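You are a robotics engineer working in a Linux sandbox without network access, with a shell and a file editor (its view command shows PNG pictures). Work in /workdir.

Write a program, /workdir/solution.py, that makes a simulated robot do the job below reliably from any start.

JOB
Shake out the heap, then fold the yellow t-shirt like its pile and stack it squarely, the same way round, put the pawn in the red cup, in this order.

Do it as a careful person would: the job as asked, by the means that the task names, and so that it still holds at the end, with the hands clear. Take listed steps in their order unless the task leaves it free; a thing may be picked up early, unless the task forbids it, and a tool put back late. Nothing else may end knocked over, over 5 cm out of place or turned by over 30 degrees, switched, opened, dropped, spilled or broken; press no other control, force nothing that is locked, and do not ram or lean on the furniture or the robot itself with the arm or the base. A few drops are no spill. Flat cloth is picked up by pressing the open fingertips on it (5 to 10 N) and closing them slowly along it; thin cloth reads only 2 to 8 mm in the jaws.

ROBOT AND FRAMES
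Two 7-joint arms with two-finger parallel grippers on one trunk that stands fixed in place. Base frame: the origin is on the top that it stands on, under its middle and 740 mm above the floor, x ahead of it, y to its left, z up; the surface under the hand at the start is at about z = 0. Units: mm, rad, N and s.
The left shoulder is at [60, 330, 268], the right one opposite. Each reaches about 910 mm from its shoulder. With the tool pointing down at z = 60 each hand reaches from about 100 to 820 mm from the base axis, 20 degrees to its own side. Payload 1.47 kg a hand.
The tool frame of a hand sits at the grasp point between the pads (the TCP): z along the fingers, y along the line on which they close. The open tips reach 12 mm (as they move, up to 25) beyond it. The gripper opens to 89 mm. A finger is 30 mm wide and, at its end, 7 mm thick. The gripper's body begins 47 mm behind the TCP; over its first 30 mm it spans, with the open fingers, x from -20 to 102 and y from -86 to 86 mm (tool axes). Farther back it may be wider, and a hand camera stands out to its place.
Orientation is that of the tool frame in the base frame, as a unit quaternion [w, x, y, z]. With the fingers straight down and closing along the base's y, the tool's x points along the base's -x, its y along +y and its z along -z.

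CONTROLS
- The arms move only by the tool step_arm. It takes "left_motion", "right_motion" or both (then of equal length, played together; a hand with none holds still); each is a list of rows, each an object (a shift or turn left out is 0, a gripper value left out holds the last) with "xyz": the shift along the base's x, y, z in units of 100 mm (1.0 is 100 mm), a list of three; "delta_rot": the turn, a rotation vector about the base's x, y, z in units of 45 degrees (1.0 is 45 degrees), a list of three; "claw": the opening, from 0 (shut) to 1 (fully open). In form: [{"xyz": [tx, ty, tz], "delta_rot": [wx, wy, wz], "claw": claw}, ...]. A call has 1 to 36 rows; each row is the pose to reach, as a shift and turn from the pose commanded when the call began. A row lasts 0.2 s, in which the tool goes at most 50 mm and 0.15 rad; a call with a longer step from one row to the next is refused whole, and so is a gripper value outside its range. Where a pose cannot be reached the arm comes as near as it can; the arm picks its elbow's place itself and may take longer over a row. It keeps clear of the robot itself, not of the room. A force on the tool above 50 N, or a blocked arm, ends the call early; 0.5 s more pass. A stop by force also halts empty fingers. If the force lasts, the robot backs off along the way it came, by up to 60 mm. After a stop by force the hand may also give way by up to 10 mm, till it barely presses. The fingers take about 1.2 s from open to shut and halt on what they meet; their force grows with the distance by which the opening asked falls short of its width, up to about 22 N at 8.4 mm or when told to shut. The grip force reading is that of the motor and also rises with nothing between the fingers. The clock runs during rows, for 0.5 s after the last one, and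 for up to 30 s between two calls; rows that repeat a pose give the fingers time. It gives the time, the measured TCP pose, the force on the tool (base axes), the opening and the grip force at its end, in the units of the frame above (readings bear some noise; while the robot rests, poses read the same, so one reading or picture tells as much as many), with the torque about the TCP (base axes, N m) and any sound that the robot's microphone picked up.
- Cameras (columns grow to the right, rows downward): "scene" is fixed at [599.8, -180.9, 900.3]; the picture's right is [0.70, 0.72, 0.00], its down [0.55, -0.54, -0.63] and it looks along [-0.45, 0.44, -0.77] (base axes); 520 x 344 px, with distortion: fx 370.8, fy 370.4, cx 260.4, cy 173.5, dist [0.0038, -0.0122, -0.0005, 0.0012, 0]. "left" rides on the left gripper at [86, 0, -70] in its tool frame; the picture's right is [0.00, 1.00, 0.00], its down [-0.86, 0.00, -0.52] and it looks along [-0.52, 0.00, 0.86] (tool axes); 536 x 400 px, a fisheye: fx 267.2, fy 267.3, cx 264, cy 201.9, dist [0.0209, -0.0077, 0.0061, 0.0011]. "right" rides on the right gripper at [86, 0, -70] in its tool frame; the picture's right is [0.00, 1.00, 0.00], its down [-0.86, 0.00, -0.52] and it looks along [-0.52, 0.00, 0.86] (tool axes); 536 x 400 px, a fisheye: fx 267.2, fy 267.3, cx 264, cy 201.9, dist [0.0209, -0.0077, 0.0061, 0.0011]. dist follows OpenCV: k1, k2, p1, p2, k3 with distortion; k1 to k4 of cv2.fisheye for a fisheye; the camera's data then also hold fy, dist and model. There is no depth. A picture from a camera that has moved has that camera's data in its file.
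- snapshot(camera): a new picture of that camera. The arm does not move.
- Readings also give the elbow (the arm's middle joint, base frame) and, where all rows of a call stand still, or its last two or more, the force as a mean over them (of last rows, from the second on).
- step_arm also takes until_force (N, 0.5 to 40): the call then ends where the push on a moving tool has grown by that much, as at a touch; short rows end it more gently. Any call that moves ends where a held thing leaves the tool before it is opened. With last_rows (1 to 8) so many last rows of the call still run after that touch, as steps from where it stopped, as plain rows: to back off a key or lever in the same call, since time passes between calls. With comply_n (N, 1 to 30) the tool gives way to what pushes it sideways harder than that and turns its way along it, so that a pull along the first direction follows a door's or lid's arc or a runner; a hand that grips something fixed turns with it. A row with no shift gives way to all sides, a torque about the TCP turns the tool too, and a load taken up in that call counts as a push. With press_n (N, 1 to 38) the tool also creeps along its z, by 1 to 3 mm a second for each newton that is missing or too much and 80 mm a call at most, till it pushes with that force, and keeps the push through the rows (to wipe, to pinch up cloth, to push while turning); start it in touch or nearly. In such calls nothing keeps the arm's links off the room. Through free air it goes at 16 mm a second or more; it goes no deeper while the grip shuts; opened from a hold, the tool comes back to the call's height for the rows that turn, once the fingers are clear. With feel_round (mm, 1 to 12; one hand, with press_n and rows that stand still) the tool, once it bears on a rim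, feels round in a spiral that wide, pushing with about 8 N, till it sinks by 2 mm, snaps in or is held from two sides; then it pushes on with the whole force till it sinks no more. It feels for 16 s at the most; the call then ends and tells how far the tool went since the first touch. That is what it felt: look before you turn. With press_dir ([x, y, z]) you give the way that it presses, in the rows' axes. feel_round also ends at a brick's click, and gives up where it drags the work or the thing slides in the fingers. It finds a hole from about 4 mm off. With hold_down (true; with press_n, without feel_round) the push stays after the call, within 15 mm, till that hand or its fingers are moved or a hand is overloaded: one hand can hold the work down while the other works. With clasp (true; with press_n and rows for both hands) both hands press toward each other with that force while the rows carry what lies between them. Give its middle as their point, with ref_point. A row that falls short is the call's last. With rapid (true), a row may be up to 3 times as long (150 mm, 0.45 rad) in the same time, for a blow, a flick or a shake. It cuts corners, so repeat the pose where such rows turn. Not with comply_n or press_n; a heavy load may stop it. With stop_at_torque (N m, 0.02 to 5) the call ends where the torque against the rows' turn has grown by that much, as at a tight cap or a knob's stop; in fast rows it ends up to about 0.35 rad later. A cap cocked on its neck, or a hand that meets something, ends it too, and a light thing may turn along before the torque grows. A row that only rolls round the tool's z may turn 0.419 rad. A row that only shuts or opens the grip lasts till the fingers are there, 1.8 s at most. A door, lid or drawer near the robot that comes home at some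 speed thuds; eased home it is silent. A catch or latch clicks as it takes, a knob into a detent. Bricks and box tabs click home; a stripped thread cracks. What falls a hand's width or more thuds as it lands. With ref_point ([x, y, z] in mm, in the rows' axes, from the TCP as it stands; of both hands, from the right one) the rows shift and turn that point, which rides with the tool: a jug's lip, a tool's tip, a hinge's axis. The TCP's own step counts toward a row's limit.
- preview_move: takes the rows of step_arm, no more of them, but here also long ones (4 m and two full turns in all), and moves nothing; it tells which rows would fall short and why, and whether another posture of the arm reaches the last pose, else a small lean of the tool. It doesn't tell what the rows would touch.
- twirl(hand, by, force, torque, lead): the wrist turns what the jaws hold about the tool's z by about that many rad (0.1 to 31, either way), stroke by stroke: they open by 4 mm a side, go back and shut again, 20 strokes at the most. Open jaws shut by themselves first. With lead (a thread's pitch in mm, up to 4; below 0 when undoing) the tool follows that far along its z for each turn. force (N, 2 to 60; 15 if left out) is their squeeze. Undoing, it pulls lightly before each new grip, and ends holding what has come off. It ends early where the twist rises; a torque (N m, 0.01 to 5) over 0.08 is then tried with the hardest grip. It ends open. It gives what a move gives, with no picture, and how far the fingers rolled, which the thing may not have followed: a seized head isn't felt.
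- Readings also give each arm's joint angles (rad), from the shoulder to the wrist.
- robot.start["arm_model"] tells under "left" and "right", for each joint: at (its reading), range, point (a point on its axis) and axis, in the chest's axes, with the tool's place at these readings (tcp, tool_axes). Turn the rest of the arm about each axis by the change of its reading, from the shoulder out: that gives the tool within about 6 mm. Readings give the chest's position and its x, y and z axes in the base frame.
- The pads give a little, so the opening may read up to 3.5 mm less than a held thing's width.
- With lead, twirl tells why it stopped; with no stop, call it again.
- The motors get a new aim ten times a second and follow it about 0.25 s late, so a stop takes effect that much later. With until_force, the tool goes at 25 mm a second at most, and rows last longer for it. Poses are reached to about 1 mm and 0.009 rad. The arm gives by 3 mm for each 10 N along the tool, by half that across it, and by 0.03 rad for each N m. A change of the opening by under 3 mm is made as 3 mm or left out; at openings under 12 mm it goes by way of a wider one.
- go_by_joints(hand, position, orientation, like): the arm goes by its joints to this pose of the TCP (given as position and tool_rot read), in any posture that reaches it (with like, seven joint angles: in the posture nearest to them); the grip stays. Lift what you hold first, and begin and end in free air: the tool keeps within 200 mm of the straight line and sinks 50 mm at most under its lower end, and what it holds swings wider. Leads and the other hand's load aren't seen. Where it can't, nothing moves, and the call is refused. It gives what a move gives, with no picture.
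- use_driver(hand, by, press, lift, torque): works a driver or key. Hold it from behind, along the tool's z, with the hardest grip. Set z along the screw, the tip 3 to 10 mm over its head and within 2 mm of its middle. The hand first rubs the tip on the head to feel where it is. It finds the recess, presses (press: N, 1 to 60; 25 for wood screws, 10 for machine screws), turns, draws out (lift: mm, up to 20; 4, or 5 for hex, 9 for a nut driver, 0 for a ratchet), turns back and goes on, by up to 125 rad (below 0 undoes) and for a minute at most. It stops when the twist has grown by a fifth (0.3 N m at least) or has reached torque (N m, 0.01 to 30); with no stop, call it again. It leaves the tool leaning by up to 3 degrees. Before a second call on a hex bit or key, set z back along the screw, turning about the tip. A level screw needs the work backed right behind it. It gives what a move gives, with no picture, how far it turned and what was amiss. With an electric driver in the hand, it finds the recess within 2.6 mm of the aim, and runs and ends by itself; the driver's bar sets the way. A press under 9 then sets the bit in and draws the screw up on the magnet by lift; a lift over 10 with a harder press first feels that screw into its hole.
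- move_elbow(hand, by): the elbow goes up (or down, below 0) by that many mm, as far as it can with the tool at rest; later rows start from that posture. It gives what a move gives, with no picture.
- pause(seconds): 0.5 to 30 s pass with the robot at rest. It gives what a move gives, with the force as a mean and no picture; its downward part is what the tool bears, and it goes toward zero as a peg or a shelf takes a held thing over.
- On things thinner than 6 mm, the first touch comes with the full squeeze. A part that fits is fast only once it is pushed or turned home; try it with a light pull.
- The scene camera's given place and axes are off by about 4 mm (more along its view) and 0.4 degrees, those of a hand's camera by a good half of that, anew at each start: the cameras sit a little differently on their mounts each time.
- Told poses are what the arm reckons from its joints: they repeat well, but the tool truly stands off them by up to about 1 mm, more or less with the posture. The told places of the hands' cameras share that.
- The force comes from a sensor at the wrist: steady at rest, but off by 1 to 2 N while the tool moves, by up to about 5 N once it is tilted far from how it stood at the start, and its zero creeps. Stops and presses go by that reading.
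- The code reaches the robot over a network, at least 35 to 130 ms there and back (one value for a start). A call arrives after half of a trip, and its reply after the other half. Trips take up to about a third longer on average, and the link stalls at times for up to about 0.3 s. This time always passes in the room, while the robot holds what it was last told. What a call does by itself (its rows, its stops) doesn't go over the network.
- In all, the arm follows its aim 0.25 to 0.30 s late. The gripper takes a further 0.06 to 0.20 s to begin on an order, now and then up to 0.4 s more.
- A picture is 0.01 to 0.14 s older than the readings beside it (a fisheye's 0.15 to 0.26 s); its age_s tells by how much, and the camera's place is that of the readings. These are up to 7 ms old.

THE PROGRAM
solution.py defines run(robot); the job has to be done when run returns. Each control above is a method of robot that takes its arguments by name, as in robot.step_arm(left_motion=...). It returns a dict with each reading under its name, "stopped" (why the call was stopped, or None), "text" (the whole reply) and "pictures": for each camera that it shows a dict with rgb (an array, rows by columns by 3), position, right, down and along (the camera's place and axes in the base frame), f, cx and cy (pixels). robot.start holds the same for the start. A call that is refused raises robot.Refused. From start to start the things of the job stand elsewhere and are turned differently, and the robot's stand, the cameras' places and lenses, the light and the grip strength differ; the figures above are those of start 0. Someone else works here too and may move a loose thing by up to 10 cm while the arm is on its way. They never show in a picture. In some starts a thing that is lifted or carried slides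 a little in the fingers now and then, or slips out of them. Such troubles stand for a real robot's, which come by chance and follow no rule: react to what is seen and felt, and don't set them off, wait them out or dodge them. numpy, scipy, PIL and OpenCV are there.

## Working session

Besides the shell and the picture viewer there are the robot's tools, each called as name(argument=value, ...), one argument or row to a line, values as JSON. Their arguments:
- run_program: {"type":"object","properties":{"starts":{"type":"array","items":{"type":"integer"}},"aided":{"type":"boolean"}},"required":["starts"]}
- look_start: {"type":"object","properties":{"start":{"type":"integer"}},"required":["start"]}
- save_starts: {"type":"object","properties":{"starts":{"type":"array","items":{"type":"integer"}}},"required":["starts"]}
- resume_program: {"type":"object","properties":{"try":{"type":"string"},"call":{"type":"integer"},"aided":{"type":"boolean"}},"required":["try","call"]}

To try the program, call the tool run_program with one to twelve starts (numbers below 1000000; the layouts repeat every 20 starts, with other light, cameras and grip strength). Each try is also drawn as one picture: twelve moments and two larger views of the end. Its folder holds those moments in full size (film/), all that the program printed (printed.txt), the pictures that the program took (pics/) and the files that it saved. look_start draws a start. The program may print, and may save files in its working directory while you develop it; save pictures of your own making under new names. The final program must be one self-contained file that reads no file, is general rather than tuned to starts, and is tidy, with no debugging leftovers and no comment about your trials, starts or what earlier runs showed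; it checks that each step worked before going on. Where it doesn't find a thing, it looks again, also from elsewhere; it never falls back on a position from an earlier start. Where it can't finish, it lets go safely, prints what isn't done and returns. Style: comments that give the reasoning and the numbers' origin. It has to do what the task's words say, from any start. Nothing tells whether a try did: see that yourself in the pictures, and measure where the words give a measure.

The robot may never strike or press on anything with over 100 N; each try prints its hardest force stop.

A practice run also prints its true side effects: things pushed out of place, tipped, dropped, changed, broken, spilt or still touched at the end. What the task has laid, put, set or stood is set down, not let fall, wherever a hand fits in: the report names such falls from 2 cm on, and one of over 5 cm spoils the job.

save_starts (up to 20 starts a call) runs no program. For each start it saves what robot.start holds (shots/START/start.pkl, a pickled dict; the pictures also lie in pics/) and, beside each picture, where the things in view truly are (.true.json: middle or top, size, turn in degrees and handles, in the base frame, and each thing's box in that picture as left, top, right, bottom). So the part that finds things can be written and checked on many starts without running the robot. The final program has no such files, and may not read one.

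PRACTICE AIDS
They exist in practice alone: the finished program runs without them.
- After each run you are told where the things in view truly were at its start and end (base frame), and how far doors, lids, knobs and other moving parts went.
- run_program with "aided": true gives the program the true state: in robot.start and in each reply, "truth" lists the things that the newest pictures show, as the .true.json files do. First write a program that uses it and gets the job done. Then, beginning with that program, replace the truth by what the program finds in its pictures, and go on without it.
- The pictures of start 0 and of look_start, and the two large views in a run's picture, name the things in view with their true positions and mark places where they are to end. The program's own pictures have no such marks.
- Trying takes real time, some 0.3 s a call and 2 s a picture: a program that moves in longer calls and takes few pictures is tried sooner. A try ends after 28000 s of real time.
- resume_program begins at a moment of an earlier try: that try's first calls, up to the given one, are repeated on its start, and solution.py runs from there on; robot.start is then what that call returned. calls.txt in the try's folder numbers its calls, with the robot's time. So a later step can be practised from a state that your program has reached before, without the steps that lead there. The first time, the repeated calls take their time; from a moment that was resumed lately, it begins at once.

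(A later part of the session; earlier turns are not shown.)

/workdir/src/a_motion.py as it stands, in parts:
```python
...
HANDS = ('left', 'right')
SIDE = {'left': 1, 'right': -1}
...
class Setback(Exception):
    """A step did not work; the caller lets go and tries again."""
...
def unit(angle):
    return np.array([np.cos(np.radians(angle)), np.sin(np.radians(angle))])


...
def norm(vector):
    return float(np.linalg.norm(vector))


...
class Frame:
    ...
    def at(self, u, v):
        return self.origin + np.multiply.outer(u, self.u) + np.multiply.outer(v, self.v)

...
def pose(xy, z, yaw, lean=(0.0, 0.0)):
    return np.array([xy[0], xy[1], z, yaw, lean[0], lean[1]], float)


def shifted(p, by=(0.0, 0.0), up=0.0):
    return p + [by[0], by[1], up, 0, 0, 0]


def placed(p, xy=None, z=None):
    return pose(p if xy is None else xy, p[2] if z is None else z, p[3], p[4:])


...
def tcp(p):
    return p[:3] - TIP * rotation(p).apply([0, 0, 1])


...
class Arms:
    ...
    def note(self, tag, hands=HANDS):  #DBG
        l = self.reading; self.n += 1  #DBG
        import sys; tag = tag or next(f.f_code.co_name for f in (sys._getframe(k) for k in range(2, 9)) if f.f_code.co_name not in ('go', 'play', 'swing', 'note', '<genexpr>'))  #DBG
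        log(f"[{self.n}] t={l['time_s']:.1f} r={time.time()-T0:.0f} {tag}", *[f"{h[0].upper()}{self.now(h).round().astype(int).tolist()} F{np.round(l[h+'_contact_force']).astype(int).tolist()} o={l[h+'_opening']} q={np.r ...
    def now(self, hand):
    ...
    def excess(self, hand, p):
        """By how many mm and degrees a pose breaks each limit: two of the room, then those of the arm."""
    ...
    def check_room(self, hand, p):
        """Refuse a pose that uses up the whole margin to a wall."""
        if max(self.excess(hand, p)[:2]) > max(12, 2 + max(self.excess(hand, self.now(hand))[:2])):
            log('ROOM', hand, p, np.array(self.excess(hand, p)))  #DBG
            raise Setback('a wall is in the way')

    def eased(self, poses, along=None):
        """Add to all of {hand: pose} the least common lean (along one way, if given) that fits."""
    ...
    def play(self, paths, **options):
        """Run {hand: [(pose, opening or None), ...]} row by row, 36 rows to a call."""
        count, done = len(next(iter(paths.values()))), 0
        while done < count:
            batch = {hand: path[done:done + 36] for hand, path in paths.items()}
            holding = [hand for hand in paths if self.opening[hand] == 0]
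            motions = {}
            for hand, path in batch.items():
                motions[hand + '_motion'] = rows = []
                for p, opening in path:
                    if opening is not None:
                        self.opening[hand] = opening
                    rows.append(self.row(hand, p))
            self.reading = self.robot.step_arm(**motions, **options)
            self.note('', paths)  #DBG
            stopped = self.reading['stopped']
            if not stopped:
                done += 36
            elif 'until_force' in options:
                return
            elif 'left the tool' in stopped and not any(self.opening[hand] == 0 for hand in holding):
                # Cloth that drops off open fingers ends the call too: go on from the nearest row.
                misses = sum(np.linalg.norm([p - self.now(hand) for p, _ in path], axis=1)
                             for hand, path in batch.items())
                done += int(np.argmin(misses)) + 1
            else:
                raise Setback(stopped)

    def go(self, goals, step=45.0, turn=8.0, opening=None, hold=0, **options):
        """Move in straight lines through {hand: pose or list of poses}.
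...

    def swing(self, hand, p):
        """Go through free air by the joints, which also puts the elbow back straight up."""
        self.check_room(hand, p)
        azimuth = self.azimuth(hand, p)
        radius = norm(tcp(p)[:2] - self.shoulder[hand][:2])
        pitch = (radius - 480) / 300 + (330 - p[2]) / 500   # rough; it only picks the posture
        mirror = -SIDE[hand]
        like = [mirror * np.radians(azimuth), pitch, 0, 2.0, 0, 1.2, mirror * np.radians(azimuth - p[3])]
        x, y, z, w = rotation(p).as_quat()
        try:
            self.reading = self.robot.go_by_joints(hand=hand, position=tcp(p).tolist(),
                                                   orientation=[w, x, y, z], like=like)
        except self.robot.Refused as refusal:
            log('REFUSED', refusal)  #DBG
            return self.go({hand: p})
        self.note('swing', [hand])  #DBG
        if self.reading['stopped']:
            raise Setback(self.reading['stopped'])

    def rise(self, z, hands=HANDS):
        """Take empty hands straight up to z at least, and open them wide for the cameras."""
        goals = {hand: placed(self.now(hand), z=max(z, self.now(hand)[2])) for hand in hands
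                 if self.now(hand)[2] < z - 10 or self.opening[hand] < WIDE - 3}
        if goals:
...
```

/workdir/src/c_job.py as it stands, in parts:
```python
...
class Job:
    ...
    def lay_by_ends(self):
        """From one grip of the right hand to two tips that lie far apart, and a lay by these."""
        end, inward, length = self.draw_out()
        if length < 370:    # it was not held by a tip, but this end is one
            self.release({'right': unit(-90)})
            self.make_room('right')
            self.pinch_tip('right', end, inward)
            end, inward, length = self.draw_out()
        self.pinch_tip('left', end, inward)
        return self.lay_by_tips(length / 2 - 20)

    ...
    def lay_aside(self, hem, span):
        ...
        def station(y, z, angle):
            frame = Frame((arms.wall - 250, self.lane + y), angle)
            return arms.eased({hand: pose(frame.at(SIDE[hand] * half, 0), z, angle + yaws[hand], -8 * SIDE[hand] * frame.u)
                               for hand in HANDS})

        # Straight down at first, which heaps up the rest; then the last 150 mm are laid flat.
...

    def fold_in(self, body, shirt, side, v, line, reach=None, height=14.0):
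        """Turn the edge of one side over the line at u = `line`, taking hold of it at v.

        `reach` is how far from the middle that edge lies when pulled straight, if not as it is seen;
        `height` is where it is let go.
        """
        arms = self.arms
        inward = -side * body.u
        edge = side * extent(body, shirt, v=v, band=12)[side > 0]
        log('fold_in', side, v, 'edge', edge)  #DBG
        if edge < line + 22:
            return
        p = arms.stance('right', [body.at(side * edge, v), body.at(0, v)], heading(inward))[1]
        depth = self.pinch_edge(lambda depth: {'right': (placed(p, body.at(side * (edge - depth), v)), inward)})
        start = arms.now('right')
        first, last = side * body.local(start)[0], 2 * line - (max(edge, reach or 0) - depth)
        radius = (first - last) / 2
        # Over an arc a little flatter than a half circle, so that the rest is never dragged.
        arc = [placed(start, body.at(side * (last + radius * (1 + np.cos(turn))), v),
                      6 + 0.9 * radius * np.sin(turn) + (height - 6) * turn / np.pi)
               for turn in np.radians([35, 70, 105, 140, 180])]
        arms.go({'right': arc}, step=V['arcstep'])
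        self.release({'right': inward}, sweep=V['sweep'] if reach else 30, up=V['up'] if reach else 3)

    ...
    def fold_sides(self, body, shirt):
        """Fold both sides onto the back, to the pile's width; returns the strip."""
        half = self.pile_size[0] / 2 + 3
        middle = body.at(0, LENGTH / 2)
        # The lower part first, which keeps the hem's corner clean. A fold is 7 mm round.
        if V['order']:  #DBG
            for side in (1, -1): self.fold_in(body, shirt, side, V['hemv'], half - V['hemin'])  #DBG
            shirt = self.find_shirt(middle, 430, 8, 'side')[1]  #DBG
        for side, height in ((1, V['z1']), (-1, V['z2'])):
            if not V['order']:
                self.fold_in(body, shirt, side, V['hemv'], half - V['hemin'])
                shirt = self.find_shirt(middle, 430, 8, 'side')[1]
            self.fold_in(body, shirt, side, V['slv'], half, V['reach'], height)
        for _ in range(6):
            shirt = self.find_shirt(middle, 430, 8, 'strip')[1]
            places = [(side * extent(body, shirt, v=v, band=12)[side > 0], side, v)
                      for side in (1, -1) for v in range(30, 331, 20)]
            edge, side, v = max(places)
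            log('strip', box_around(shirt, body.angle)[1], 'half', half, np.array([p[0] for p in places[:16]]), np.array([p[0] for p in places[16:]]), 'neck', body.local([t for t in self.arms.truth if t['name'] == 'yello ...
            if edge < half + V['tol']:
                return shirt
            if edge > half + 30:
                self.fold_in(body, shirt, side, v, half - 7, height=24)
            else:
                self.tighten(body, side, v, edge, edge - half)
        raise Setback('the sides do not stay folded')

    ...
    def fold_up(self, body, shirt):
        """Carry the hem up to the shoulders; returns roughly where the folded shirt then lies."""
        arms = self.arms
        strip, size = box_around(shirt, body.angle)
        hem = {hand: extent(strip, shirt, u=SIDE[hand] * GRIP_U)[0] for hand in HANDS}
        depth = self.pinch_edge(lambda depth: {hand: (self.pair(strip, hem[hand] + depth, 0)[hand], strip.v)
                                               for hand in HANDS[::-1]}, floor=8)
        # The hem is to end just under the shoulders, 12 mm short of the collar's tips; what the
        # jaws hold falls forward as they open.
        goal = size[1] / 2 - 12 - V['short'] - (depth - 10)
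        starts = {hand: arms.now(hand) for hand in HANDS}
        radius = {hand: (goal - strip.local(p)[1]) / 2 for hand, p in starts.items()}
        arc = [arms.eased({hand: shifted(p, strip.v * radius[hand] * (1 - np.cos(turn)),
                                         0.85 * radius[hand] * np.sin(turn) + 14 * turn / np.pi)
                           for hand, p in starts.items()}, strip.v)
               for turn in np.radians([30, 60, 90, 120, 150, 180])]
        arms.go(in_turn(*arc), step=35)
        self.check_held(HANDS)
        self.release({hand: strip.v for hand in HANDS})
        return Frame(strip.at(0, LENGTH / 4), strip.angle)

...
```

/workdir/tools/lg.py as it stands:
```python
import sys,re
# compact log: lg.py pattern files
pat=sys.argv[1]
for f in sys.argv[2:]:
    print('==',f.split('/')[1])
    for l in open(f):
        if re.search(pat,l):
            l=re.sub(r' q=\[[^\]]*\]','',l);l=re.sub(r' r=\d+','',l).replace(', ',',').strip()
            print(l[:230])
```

```bash
cd /workdir && python3 - <<'EOF'
p='src/a_motion.py'; s=open(p).read()
a=s.index('    def swing(self'); b=s.index('        pitch = (radius')
s=s[:a]+'''    def swing(self, hand, p):
        """Go through free air by the joints, which also puts the elbow back straight up.

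        The hand then goes round the shoulder and bulges by up to a tenth of its way; where that
        would take it to the wall, it goes by a point farther in.
        """
        self.check_room(hand, p)
        here, foot = self.now(hand), self.shoulder[hand][:2]
        polar = np.array([[norm(q[:2] - foot), self.azimuth(hand, q)] for q in (here, p)])
        nearness = []
        for part in np.linspace(0, 1, 11):
            radius, azimuth = polar[0] + part * (polar[1] - polar[0])
            radius += 0.35 * part * (1 - part) * norm(p[:3] - here[:3])
            nearness.append(self.excess(hand, placed(here + part * (p - here), foot + radius * unit(azimuth)))[0])
        bulge = max(nearness) - max(0, nearness[0], nearness[-1])
        if bulge > 2:
            self.by_joints(hand, shifted((here + p) / 2, (-70 - bulge, 0)))
        self.by_joints(hand, p)

    def by_joints(self, hand, p):
        azimuth = self.azimuth(hand, p)
        radius = norm(tcp(p)[:2] - self.shoulder[hand][:2])
'''+s[b:]
s=s.replace("('go', 'play', 'swing', 'note', '<genexpr>')","('go', 'play', 'swing', 'by_joints', 'note', '<genexpr>')")
s=s.replace('''            if not stopped:
                done += 36
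''','''            if not stopped:
                if any(norm(self.now(hand)[:3] - path[-1][0][:3]) > 30 for hand, path in batch.items()):
                    raise Setback('the arms cannot get there')
                done += 36
''')
open(p,'w').write(s)

p='src/c_job.py'; s=open(p).read()
s=s.replace("if length < 370: ","if length < 335: ")
s=s.replace('''            return arms.eased({hand: pose(frame.at(SIDE[hand] * half, 0), z, angle + yaws[hand], -8 * SIDE[hand] * frame.u)
                               for hand in HANDS})
''','''            # The wrists lean apart, or the left one would meet the right forearm.
            return arms.eased({hand: pose(frame.at(SIDE[hand] * half, 0), z, angle + yaws[hand],
                                          -SIDE[hand] * (6 * frame.u + 10 * unit(90))) for hand in HANDS})
''')
s=s.replace('''    def fold_in(self, body, shirt, side, v, line, reach=None, height=14.0):
        """Turn the edge of one side over the line at u = `line`, taking hold of it at v.

        `reach` is how far from the middle that edge lies when pulled straight, if not as it is seen;
        `height` is where it is let go.
        """''','''    def fold_in(self, body, shirt, side, v, line, height=14.0):
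        """Turn the edge of one side, taken at v, over the line at u = `line`, and let go at that height."""''')
s=s.replace("2 * line - (max(edge, reach or 0) - depth)","2 * line - (edge - depth)")
s=s.replace("sweep=V['sweep'] if reach else 30, up=V['up'] if reach else 3)","sweep=V['sweep'] if v > 150 else 30, up=V['up'] if v > 150 else 3)")
s=s.replace("half = self.pile_size[0] / 2 + 3","half = self.pile_size[0] / 2 + 6")
s=s.replace("for side, height in ((1, V['z1']), (-1, V['z2'])):","for side, height, slack in ((1, V['z1'], V['s1']), (-1, V['z2'], V['s2'])):")
s=s.replace("self.fold_in(body, shirt, side, V['slv'], half, V['reach'], height)","self.fold_in(body, shirt, side, V['slv'], half - slack, height)")
s=s.replace('''        arc = [arms.eased({hand: shifted(p, strip.v * radius[hand] * (1 - np.cos(turn)),
                                         0.85 * radius[hand] * np.sin(turn) + 14 * turn / np.pi)
                           for hand, p in starts.items()}, strip.v)
               for turn in np.radians([30, 60, 90, 120, 150, 180])]
''','''        # The fingers come to point ahead, which keeps the hands off the wall.
        arc = [arms.eased({hand: p + np.r_[strip.v * radius[hand] * (1 - np.cos(turn)),
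                                           0.85 * radius[hand] * np.sin(turn) + 14 * turn / np.pi,
                                           0, V['ahead'] * strip.v * turn / np.pi]
                           for hand, p in starts.items()}, strip.v)
               for turn in np.radians([30, 60, 90, 120, 150, 180])]
''')
open(p,'w').write(s)
EOF
cat > src/v3.py <<'EOF'
V=dict(shirt=1,pawn=0,limit=230,cuff=25,hemz=400,pause=2,drag=0,order=0,hemv=60,hemin=0,slv=255,s1=10,s2=5,z1=18,z2=30,sweep=15,up=8,arcstep=22,tol=14,short=10,ahead=24,toe=0,half=60,depth=40,curl=16,pull=5)
VARIANTS={1:dict(hemv=40),2:dict(toe=20),3:dict(order=1),4:dict(order=1,hemv=40,ahead=35),5:dict(slv=275,hemv=40),6:dict(order=1,toe=20,short=0),9:dict(slv=275,drag=15),10:dict(toe=20,hemv=40,ahead=35),18:dict(order=1,slv=275,short=0),19:dict(s1=5,s2=0)}
EOF
python3 tools/mk.py src/a_motion.py src/b_vision.py src/v3.py src/c_job.py
```

```text
(no output)
```

run_program(
  starts=[0,1,2,3,4,5,6,9,10,14,18,19],
  aided=true,
)

```text
start 0: the program ran to its end; ended at 259 s after 133 calls; force stops 0; side effects: none; picture: runs/023_start0/film.png
truly, at the start (base frame, mm): yellow t-shirt middle [369.0, 13.0, 35.0], its own corners (two of the hem, then the upper outer ends) [[468.0, 31.0, 2.0], [381.0, 50.0, 2.0], [291.0, 76.0, 6.0], [407.0, -79.0, 1.0]], the middle of its top edge [273.0, -24.0, 8.0], 22% lying open; pawn middle [217.0, 608.0, 23.0], turned -74.0 degrees; red cup middle [342.0, 625.0, 29.0], turned -106.0 degrees; folded yellow t-shirt middle [399.0, 292.0, 30.0], turned -66.0 degrees; folded yellow t-shirt middle [396.0, 287.0, 10.0], turned -69.0 degrees
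truly, at the end (base frame, mm): yellow t-shirt middle [595.0, -30.0, 13.0], its own corners (two of the hem, then the upper outer ends) [[515.0, -106.0, 8.0], [591.0, -139.0, 5.0], [642.0, -18.0, 14.0], [570.0, 1.0, 11.0]], the middle of its top edge [557.0, -118.0, 2.0], 27% lying open; pawn middle [217.0, 608.0, 23.0], turned -74.0 degrees; red cup middle [342.0, 625.0, 29.0], turned -106.0 degrees; folded green shorts middle [296.0, -337.0, 23.0], turned -89.0 degrees; folded green shorts middle [283.0, -347.0, 7.0], turned -91.0 degrees

start 1: the program ran to its end; ended at 244 s after 120 calls; force stops 0; side effects: none; picture: runs/023_start1/film.png
truly, at the start (base frame, mm): yellow t-shirt middle [319.0, -237.0, 35.0], its own corners (two of the hem, then the upper outer ends) [[418.0, -219.0, 2.0], [331.0, -200.0, 2.0], [241.0, -174.0, 6.0], [357.0, -329.0, 1.0]], the middle of its top edge [223.0, -274.0, 8.0], 22% lying open; pawn middle [277.0, 366.0, 23.0], turned -62.0 degrees; red cup middle [367.0, 284.0, 29.0], turned -105.0 degrees; folded yellow t-shirt middle [211.0, 98.0, 30.0], turned -102.0 degrees; folded yellow t-shirt middle [202.0, 92.0, 10.0], turned -104.0 degrees
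truly, at the end (base frame, mm): yellow t-shirt middle [460.0, -197.0, 5.0], its own corners (two of the hem, then the upper outer ends) [[271.0, -44.0, 3.0], [271.0, -320.0, 10.0], [524.0, -330.0, 1.0], [533.0, -44.0, 1.0]], the middle of its top edge [632.0, -209.0, 2.0], 89% lying open; pawn middle [277.0, 366.0, 23.0], turned -62.0 degrees; red cup middle [367.0, 284.0, 29.0], turned -105.0 degrees; folded yellow t-shirt middle [211.0, 98.0, 30.0], turned -102.0 degrees; folded yellow t-shirt middle [202.0, 92.0, 10.0], turned -104.0 degrees; folded green shorts middle [246.0, -587.0, 23.0], turned -89.0 degrees; folded green shorts middle [233.0, -597.0, 7.0], turned -91.0 degrees

start 2: the program ran to its end; ended at 184 s after 99 calls; force stops 0; side effects: none; picture: runs/023_start2/film.png
truly, at the start (base frame, mm): yellow t-shirt middle [321.0, -243.0, 35.0], its own corners (two of the hem, then the upper outer ends) [[222.0, -261.0, 2.0], [309.0, -280.0, 2.0], [399.0, -306.0, 6.0], [283.0, -151.0, 1.0]], the middle of its top edge [417.0, -206.0, 8.0], 23% lying open; pawn middle [201.0, 314.0, 23.0], turned -117.0 degrees; red cup middle [409.0, 218.0, 29.0], turned -91.0 degrees; folded yellow t-shirt middle [230.0, 102.0, 30.0], turned -100.0 degrees; folded yellow t-shirt middle [222.0, 96.0, 10.0], turned -103.0 degrees
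truly, at the end (base frame, mm): yellow t-shirt middle [537.0, -174.0, 16.0], its own corners (two of the hem, then the upper outer ends) [[646.0, -228.0, 17.0], [622.0, -146.0, 4.0], [553.0, -154.0, 12.0], [532.0, -194.0, 27.0]], the middle of its top edge [635.0, -163.0, 2.0], 26% lying open; pawn middle [201.0, 314.0, 23.0], turned -117.0 degrees; red cup middle [409.0, 218.0, 29.0], turned -91.0 degrees; folded yellow t-shirt middle [230.0, 102.0, 30.0], turned -100.0 degrees; folded yellow t-shirt middle [222.0, 96.0, 10.0], turned -103.0 degrees

start 3: the program ran to its end; ended at 270 s after 139 calls; force stops 0; side effects: none; picture: runs/023_start3/film.png
truly, at the start (base frame, mm): yellow t-shirt middle [369.0, -187.0, 35.0], its own corners (two of the hem, then the upper outer ends) [[468.0, -169.0, 2.0], [381.0, -150.0, 2.0], [291.0, -124.0, 6.0], [407.0, -279.0, 1.0]], the middle of its top edge [273.0, -224.0, 8.0], 22% lying open; pawn middle [210.0, 421.0, 23.0], turned -114.0 degrees; red cup middle [336.0, 450.0, 29.0], turned -84.0 degrees; folded yellow t-shirt middle [402.0, 108.0, 30.0], turned -81.0 degrees; folded yellow t-shirt middle [397.0, 104.0, 10.0], turned -84.0 degrees
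truly, at the end (base frame, mm): yellow t-shirt middle [402.0, 110.0, 54.0], its own corners (two of the hem, then the upper outer ends) [[513.0, 169.0, 42.0], [520.0, 84.0, 47.0], [359.0, 61.0, 55.0], [379.0, 152.0, 49.0]], the middle of its top edge [485.0, 124.0, 55.0], 30% lying open; pawn middle [210.0, 421.0, 23.0], turned -114.0 degrees; red cup middle [336.0, 450.0, 29.0], turned -84.0 degrees; folded yellow t-shirt middle [402.0, 108.0, 30.0], turned -81.0 degrees; folded yellow t-shirt middle [397.0, 104.0, 10.0], turned -84.0 degrees

start 4: the program ran to its end; ended at 255 s after 130 calls; force stops 0; side effects: none; picture: runs/023_start4/film.png
truly, at the start (base frame, mm): yellow t-shirt middle [371.0, -193.0, 35.0], its own corners (two of the hem, then the upper outer ends) [[272.0, -211.0, 2.0], [359.0, -230.0, 2.0], [449.0, -256.0, 6.0], [333.0, -101.0, 1.0]], the middle of its top edge [467.0, -156.0, 8.0], 23% lying open; pawn middle [201.0, 392.0, 23.0], turned -56.0 degrees; red cup middle [322.0, 367.0, 29.0], turned -107.0 degrees; folded yellow t-shirt middle [428.0, 140.0, 30.0], turned -105.0 degrees; folded yellow t-shirt middle [418.0, 134.0, 10.0], turned -108.0 degrees
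truly, at the end (base frame, mm): yellow t-shirt middle [531.0, -184.0, 20.0], its own corners (two of the hem, then the upper outer ends) [[566.0, -147.0, 63.0], [511.0, -244.0, 56.0], [551.0, -216.0, 8.0], [557.0, -152.0, 5.0]], the middle of its top edge [521.0, -174.0, 66.0], 21% lying open; pawn middle [201.0, 392.0, 23.0], turned -56.0 degrees; red cup middle [322.0, 367.0, 29.0], turned -107.0 degrees; folded yellow t-shirt middle [428.0, 140.0, 30.0], turned -105.0 degrees; folded yellow t-shirt middle [418.0, 134.0, 10.0], turned -108.0 degrees

start 5: the program ran to its end; ended at 261 s after 127 calls; force stops 0; side effects: none; picture: runs/023_start5/film.png
truly, at the start (base frame, mm): yellow t-shirt middle [319.0, -237.0, 35.0], its own corners (two of the hem, then the upper outer ends) [[418.0, -219.0, 2.0], [331.0, -200.0, 2.0], [241.0, -174.0, 6.0], [357.0, -329.0, 1.0]], the middle of its top edge [223.0, -274.0, 8.0], 22% lying open; pawn middle [157.0, 268.0, 23.0], turned -67.0 degrees; red cup middle [321.0, 273.0, 29.0], turned -110.0 degrees; folded yellow t-shirt middle [274.0, 69.0, 30.0], turned -75.0 degrees; folded yellow t-shirt middle [270.0, 64.0, 10.0], turned -78.0 degrees
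truly, at the end (base frame, mm): yellow t-shirt middle [519.0, -183.0, 7.0], its own corners (two of the hem, then the upper outer ends) [[360.0, -249.0, 2.0], [563.0, -389.0, 21.0], [437.0, -253.0, 1.0], [468.0, 20.0, 3.0]], the middle of its top edge [526.0, -46.0, 2.0], 55% lying open; pawn middle [157.0, 268.0, 23.0], turned -67.0 degrees; red cup middle [321.0, 273.0, 29.0], turned -110.0 degrees; folded yellow t-shirt middle [274.0, 69.0, 30.0], turned -75.0 degrees; folded yellow t-shirt middle [270.0, 64.0, 10.0], turned -78.0 degrees; folded green shorts middle [246.0, -587.0, 23.0], turned -89.0 degrees; folded green shorts middle [233.0, -597.0, 7.0], turned -91.0 degrees; green shorts middle [524.0, -841.0, 22.0], its own corners (two of the hem, then the upper outer ends) [[501.0, -897.0, 2.0], [507.0, -789.0, 1.0], [530.0, -794.0, 15.0], [552.0, -802.0, 1.0]], the middle of its top edge [509.0, -755.0, 24.0], 28% lying open

start 6: the program ran to its end; ended at 232 s after 122 calls; force stops 0; side effects: none; picture: runs/023_start6/film.png
truly, at the start (base frame, mm): yellow t-shirt middle [371.0, 7.0, 35.0], its own corners (two of the hem, then the upper outer ends) [[272.0, -11.0, 2.0], [359.0, -30.0, 2.0], [449.0, -56.0, 6.0], [333.0, 99.0, 1.0]], the middle of its top edge [467.0, 44.0, 8.0], 23% lying open; pawn middle [183.0, 604.0, 23.0], turned -109.0 degrees; red cup middle [457.0, 555.0, 29.0], turned -122.0 degrees; folded yellow t-shirt middle [391.0, 278.0, 30.0], turned -68.0 degrees; folded yellow t-shirt middle [387.0, 273.0, 10.0], turned -71.0 degrees
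truly, at the end (base frame, mm): yellow t-shirt middle [393.0, 272.0, 55.0], its own corners (two of the hem, then the upper outer ends) [[471.0, 381.0, 21.0], [513.0, 284.0, 33.0], [390.0, 238.0, 45.0], [375.0, 283.0, 45.0]], the middle of its top edge [458.0, 244.0, 75.0], 31% lying open; pawn middle [183.0, 604.0, 23.0], turned -109.0 degrees; red cup middle [457.0, 555.0, 29.0], turned -122.0 degrees; folded yellow t-shirt middle [391.0, 278.0, 30.0], turned -68.0 degrees; folded yellow t-shirt middle [387.0, 273.0, 10.0], turned -71.0 degrees

start 9: the program ran to its end; ended at 240 s after 122 calls; force stops 0; side effects: none; picture: runs/023_start9/film.png
truly, at the start (base frame, mm): yellow t-shirt middle [371.0, -193.0, 35.0], its own corners (two of the hem, then the upper outer ends) [[272.0, -211.0, 2.0], [359.0, -230.0, 2.0], [449.0, -256.0, 6.0], [333.0, -101.0, 1.0]], the middle of its top edge [467.0, -156.0, 8.0], 23% lying open; pawn middle [186.0, 430.0, 23.0], turned -53.0 degrees; red cup middle [319.0, 421.0, 29.0], turned -99.0 degrees; folded yellow t-shirt middle [308.0, 105.0, 30.0], turned -103.0 degrees; folded yellow t-shirt middle [298.0, 99.0, 10.0], turned -106.0 degrees
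truly, at the end (base frame, mm): yellow t-shirt middle [323.0, 108.0, 53.0], its own corners (two of the hem, then the upper outer ends) [[430.0, 115.0, 40.0], [411.0, 50.0, 45.0], [300.0, 72.0, 45.0], [308.0, 124.0, 49.0]], the middle of its top edge [404.0, 76.0, 54.0], 27% lying open; pawn middle [186.0, 430.0, 23.0], turned -53.0 degrees; red cup middle [319.0, 421.0, 29.0], turned -99.0 degrees; folded yellow t-shirt middle [308.0, 105.0, 30.0], turned -103.0 degrees; folded yellow t-shirt middle [298.0, 99.0, 10.0], turned -106.0 degrees

start 10: the program ran to its end; ended at 247 s after 130 calls; force stops 1, the hardest at 50 N; side effects: none; picture: runs/023_start10/film.png
truly, at the start (base frame, mm): yellow t-shirt middle [319.0, -237.0, 35.0], its own corners (two of the hem, then the upper outer ends) [[418.0, -219.0, 2.0], [331.0, -200.0, 2.0], [241.0, -174.0, 6.0], [357.0, -329.0, 1.0]], the middle of its top edge [223.0, -274.0, 8.0], 22% lying open; pawn middle [170.0, 366.0, 23.0], turned -97.0 degrees; red cup middle [354.0, 343.0, 29.0], turned -96.0 degrees; folded yellow t-shirt middle [350.0, 10.0, 30.0], turned -99.0 degrees; folded yellow t-shirt middle [342.0, 4.0, 10.0], turned -101.0 degrees
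truly, at the end (base frame, mm): yellow t-shirt middle [539.0, -270.0, 13.0], its own corners (two of the hem, then the upper outer ends) [[429.0, -245.0, 9.0], [450.0, -313.0, 13.0], [562.0, -304.0, 19.0], [549.0, -220.0, 17.0]], the middle of its top edge [446.0, -287.0, 2.0], 26% lying open; pawn middle [170.0, 366.0, 23.0], turned -97.0 degrees; red cup middle [354.0, 343.0, 29.0], turned -96.0 degrees; folded green shorts middle [246.0, -587.0, 23.0], turned -89.0 degrees; folded green shorts middle [233.0, -597.0, 7.0], turned -91.0 degrees; folded yellow t-shirt middle [350.0, 10.0, 30.0], turned -99.0 degrees; folded yellow t-shirt middle [342.0, 4.0, 10.0], turned -101.0 degrees

start 14: the program ran to its end; ended at 242 s after 122 calls; force stops 0; side effects: none; picture: runs/023_start14/film.png
truly, at the start (base frame, mm): yellow t-shirt middle [321.0, -243.0, 35.0], its own corners (two of the hem, then the upper outer ends) [[222.0, -261.0, 2.0], [309.0, -280.0, 2.0], [399.0, -306.0, 6.0], [283.0, -151.0, 1.0]], the middle of its top edge [417.0, -206.0, 8.0], 23% lying open; pawn middle [154.0, 262.0, 23.0], turned -61.0 degrees; red cup middle [336.0, 358.0, 29.0], turned -69.0 degrees; folded yellow t-shirt middle [321.0, 35.0, 30.0], turned -70.0 degrees; folded yellow t-shirt middle [317.0, 31.0, 10.0], turned -73.0 degrees
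truly, at the end (base frame, mm): yellow t-shirt middle [469.0, -262.0, 21.0], its own corners (two of the hem, then the upper outer ends) [[493.0, -232.0, 75.0], [526.0, -276.0, 59.0], [494.0, -285.0, 16.0], [446.0, -220.0, 20.0]], the middle of its top edge [488.0, -284.0, 43.0], 18% lying open; pawn middle [154.0, 262.0, 23.0], turned -61.0 degrees; folded yellow t-shirt middle [321.0, 35.0, 30.0], turned -70.0 degrees; folded yellow t-shirt middle [317.0, 31.0, 10.0], turned -73.0 degrees; folded green shorts middle [246.0, -587.0, 23.0], turned -89.0 degrees; folded green shorts middle [233.0, -597.0, 7.0], turned -91.0 degrees

start 18: the program ran to its end; ended at 231 s after 118 calls; force stops 0; side effects: none; picture: runs/023_start18/film.png
truly, at the start (base frame, mm): yellow t-shirt middle [321.0, -243.0, 35.0], its own corners (two of the hem, then the upper outer ends) [[222.0, -261.0, 2.0], [309.0, -280.0, 2.0], [399.0, -306.0, 6.0], [283.0, -151.0, 1.0]], the middle of its top edge [417.0, -206.0, 8.0], 23% lying open; pawn middle [196.0, 256.0, 23.0], turned -109.0 degrees; red cup middle [388.0, 244.0, 29.0], turned -120.0 degrees; folded yellow t-shirt middle [192.0, 108.0, 30.0], turned -94.0 degrees; folded yellow t-shirt middle [186.0, 102.0, 10.0], turned -97.0 degrees
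truly, at the end (base frame, mm): yellow t-shirt middle [476.0, -164.0, 21.0], its own corners (two of the hem, then the upper outer ends) [[505.0, -127.0, 56.0], [518.0, -206.0, 53.0], [500.0, -200.0, 17.0], [443.0, -146.0, 10.0]], the middle of its top edge [481.0, -158.0, 56.0], 19% lying open; pawn middle [196.0, 256.0, 23.0], turned -109.0 degrees; red cup middle [388.0, 244.0, 29.0], turned -120.0 degrees; folded yellow t-shirt middle [192.0, 108.0, 30.0], turned -94.0 degrees; folded yellow t-shirt middle [186.0, 102.0, 10.0], turned -97.0 degrees; folded green shorts middle [246.0, -587.0, 23.0], turned -89.0 degrees

start 19: the program ran to its end; ended at 310 s after 158 calls; force stops 0; side effects: none; picture: runs/023_start19/film.png
truly, at the start (base frame, mm): yellow t-shirt middle [321.0, -243.0, 35.0], its own corners (two of the hem, then the upper outer ends) [[222.0, -261.0, 2.0], [309.0, -280.0, 2.0], [399.0, -306.0, 6.0], [283.0, -151.0, 1.0]], the middle of its top edge [417.0, -206.0, 8.0], 23% lying open; pawn middle [171.0, 217.0, 23.0], turned -120.0 degrees; red cup middle [288.0, 240.0, 29.0], turned -97.0 degrees; folded yellow t-shirt middle [330.0, -2.0, 30.0], turned -109.0 degrees; folded yellow t-shirt middle [318.0, -8.0, 10.0], turned -112.0 degrees
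truly, at the end (base frame, mm): yellow t-shirt middle [333.0, -5.0, 54.0], its own corners (two of the hem, then the upper outer ends) [[433.0, -4.0, 49.0], [406.0, -73.0, 51.0], [309.0, -24.0, 49.0], [308.0, 25.0, 58.0]], the middle of its top edge [415.0, -38.0, 49.0], 29% lying open; pawn middle [171.0, 217.0, 23.0], turned -120.0 degrees; red cup middle [288.0, 240.0, 29.0], turned -97.0 degrees; folded yellow t-shirt middle [330.0, -2.0, 30.0], turned -109.0 degrees; folded yellow t-shirt middle [318.0, -8.0, 10.0], turned -112.0 degrees
```

```bash
cd /workdir; python3 tools/lg.py '^(spread \[.t|SETB|REFU|STRAIN|ROOM|packet|left be|placed|put_d|strip|tighten)' runs/023_start*/log.txt | sed 's/whole \[[^]]*\]//; s/hem (\[[^]]*\],/(/; s/ area [0-9.]*//' | cut -c1-175
```

```text
== 023_start0
spread ['tips']  -75.11 14.88 54.0 (59,274,20.0) print 628.0
spread ['tips','tips']  -83.25 18.94 77.78 (-3,272,5.2) print 24.0
spread ['tips','tips','hem']  0.82 2.5 7.78 (1,273,4.5) print 0.0
strip [174,388] half 88.46 [88,90,90,90,89,89,89,89,88,86,84,81,79,77,75,72] [80,78,78,83,83,83,83,82,80,78,78,77,77,77,76,74] neck [-1,363]
packet [604,-43] 0.0 [184,190] 0.88
packet [592,-48] 63.43 [181,191] 0.89
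ROOM right [626,-124,14,-27,-13,23] [22,-785,-77,-378,-119,0]
SETBACK a wall is in the way
== 023_start1
spread ['tips']  -72.75 14.6 53.91 (63,283,22.9) print 624.0
spread ['tips','tips']  -84.63 18.77 88.38 (-5,283,16.5) print 8.0
spread ['tips','tips','tips']  69.74 19.97 71.59 (-27,297,29.9) print 628.0
spread ['tips']  79.93 20.52 70.98 (-2,275,5.7) print 0.0
SETBACK time
== 023_start10
spread ['tips']  -71.69 14.52 55.91 (64,283,22.7) print 632.0
spread ['tips','tips']  87.66 19.1 85.91 (6,269,7.1) print 0.0
spread ['tips','tips','hem']  0.41 3.05 7.12 (0,277,7.6) print 0.0
strip [178,392] half 89.4 [82,82,81,81,81,81,81,79,79,78,76,76,76,76,74,74] [90,93,95,95,95,91,91,89,85,82,80,78,76,74,70,66] neck [-6,369]
packet [561,-273] 0.0 [172,188] 0.95
packet [531,-267] 10.95 [174,192] 0.91
SETBACK stopped in row 5 (right hand): the force on the tool passed its limit at 50 N (the readings are from after the stop); the commanded pose is now the measured one
== 023_start14
spread ['tips']  82.89 18.13 88.0 (-5,279,5.5) print 0.0
spread ['tips','hem']  1.34 3.07 7.11 (2,278,6.2) print 0.0
strip [176,382] half 88.98 [83,86,90,90,89,87,87,86,86,85,85,82,80,77,75,72] [77,78,78,79,83,86,86,84,83,79,77,74,72,69,65,62] neck [1,369]
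packet [552,-255] 1.22 [181,189] 0.85
packet [531,-256] 34.38 [174,187] 0.87
left behind 0.0 0.0
SETBACK stopped in row 14 (left hand): the arm was blocked (forearm on something outside); the commanded pose is now the measured one
== 023_start18
spread ['tips']  -82.83 19.47 84.72 (1,283,6.5) print 0.0
spread ['tips','hem']  0.34 3.18 12.04 (0,275,6.0) print 0.0
strip [177,385] half 88.89 [89,89,89,86,84,84,84,84,82,80,78,78,75,73,73,71] [87,85,84,84,82,82,82,80,78,80,81,81,81,79,77,71] neck [2,368]
packet [559,-147] 3.18 [177,188] 0.93
packet [528,-154] 45.0 [173,189] 0.93
left behind 0.0 0.0
SETBACK stopped in row 16 (left hand): the arm was blocked; the commanded pose is now the measured one
== 023_start19
SETBACK stopped (left hand): the arm was blocked (forearm on something outside); the commanded pose is now the measured one
spread ['tips']  79.01 18.33 73.41 (-1,271,10.7) print 0.0
spread ['tips','hem']  1.68 3.45 16.15 (-1,275,6.1) print 0.0
strip [195,377] half 88.53 [89,91,94,96,97,97,98,97,97,96,96,97,96,98,95,93] [85,88,90,93,94,96,94,93,91,90,87,86,86,85,85,81] neck [8,370]
packet [531,-275] 4.76 [197,192] 0.87
packet [521,-291] 30.96 [189,189] 0.89
left behind 0.0 0.0
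placed [-95,-90] [97,102] ([-0.0,7.0],0)
== 023_start2
spread ['tips']  84.2 20.24 81.11 (-1,283,6.8) print 0.0
spread ['tips','hem']  2.18 3.37 12.89 (0,283,9.8) print 0.0
strip [184,382] half 88.56 [88,91,92,92,91,91,88,87,84,84,81,80,79,79,76,71] [89,89,90,91,89,86,84,79,77,77,70,71,71,70,67,61] neck [-1,370]
SETBACK stopped (left hand): the arm was blocked (forearm on something outside); the commanded pose is now the measured one
== 023_start3
spread ['tips']  -79.98 14.99 54.92 (55,287,21.8) print 632.0
spread ['tips','tips']  -84.07 20.48 76.37 (-4,272,4.2) print 20.0
spread ['tips','tips','hem']  -0.4 2.84 6.46 (1,275,4.3) print 0.0
strip [193,386] half 89.17 [83,85,88,90,90,90,88,88,86,86,85,81,79,77,75,73] [95,97,99,100,100,100,98,92,92,88,85,83,81,77,73,71] neck [4,368]
packet [611,-180] 2.96 [194,188] 0.89
packet [586,-180] 45.59 [188,187] 0.91
left behind 0.0 0.0
SETBACK the arms cannot get there
== 023_start4
spread ['tips']  -79.39 17.42 82.04 (4,286,8.4) print 0.0
spread ['tips','hem']  1.79 3.14 7.77 (1,278,5.5) print 0.0
strip [199,389] half 88.09 [98,98,100,102,103,103,101,100,99,99,96,95,93,90,88,83] [94,93,94,94,90,85,84,82,81,78,76,75,74,72,71,70] neck [-5,370]
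tighten 1 110 103.32 15.22
strip [186,392] half 88.09 [84,84,81,82,87,91,92,94,95,95,94,93,93,90,88,85] [92,93,94,94,92,87,84,83,81,79,76,75,74,72,71,69] neck [-2,369]
packet [583,-156] 0.0 [194,200] 0.83
packet [569,-174] 41.82 [190,201] 0.84
left behind 0.0 0.0
ROOM left [540,178,78,-105,-34,-3] [20,-64,-47,-408,-62,-290]
SETBACK a wall is in the way
== 023_start5
spread ['tips']  -83.14 16.6 59.7 (55,282,21.8) print 572.0
spread ['tips','tips']  83.82 17.3 84.94 (0,278,8.6) print 24.0
spread ['tips','tips','hem']  4.14 6.12 26.04 (0,276,10.6) print 0.0
spread ['tips','hem','hem']  6.2 6.75 25.37 (0,280,12.5) print 0.0
SETBACK time
== 023_start6
spread ['tips']  81.22 19.64 87.36 (-6,281,5.7) print 0.0
spread ['tips','hem']  1.73 3.2 7.63 (2,278,5.6) print 0.0
strip [193,386] half 89.21 [89,90,90,89,87,86,86,85,82,82,81,79,78,75,75,72] [97,100,101,101,100,100,99,99,96,93,93,93,92,91,88,86] neck [12,370]
packet [601,-53] 0.95 [194,187] 0.9
packet [577,-64] 36.87 [192,187] 0.88
left behind 0.0 0.0
SETBACK the arms cannot get there
== 023_start9
spread ['tips']  -80.24 20.29 73.03 (-3,274,6.9) print 0.0
spread ['tips','hem']  -0.26 2.73 11.59 (1,278,6.4) print 0.0
strip [178,379] half 88.77 [87,89,90,90,88,86,86,84,80,78,78,76,74,72,71,69] [85,85,85,82,82,80,82,88,88,88,86,86,84,82,79,75] neck [4,363]
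packet [581,-189] 0.0 [192,188] 0.85
packet [579,-185] 45.0 [189,186] 0.85
REFUSED it found no way there; nothing moved
left behind 0.0 0.0
placed [-83,-90] [102,113] ([4.0,18.0],1)
```

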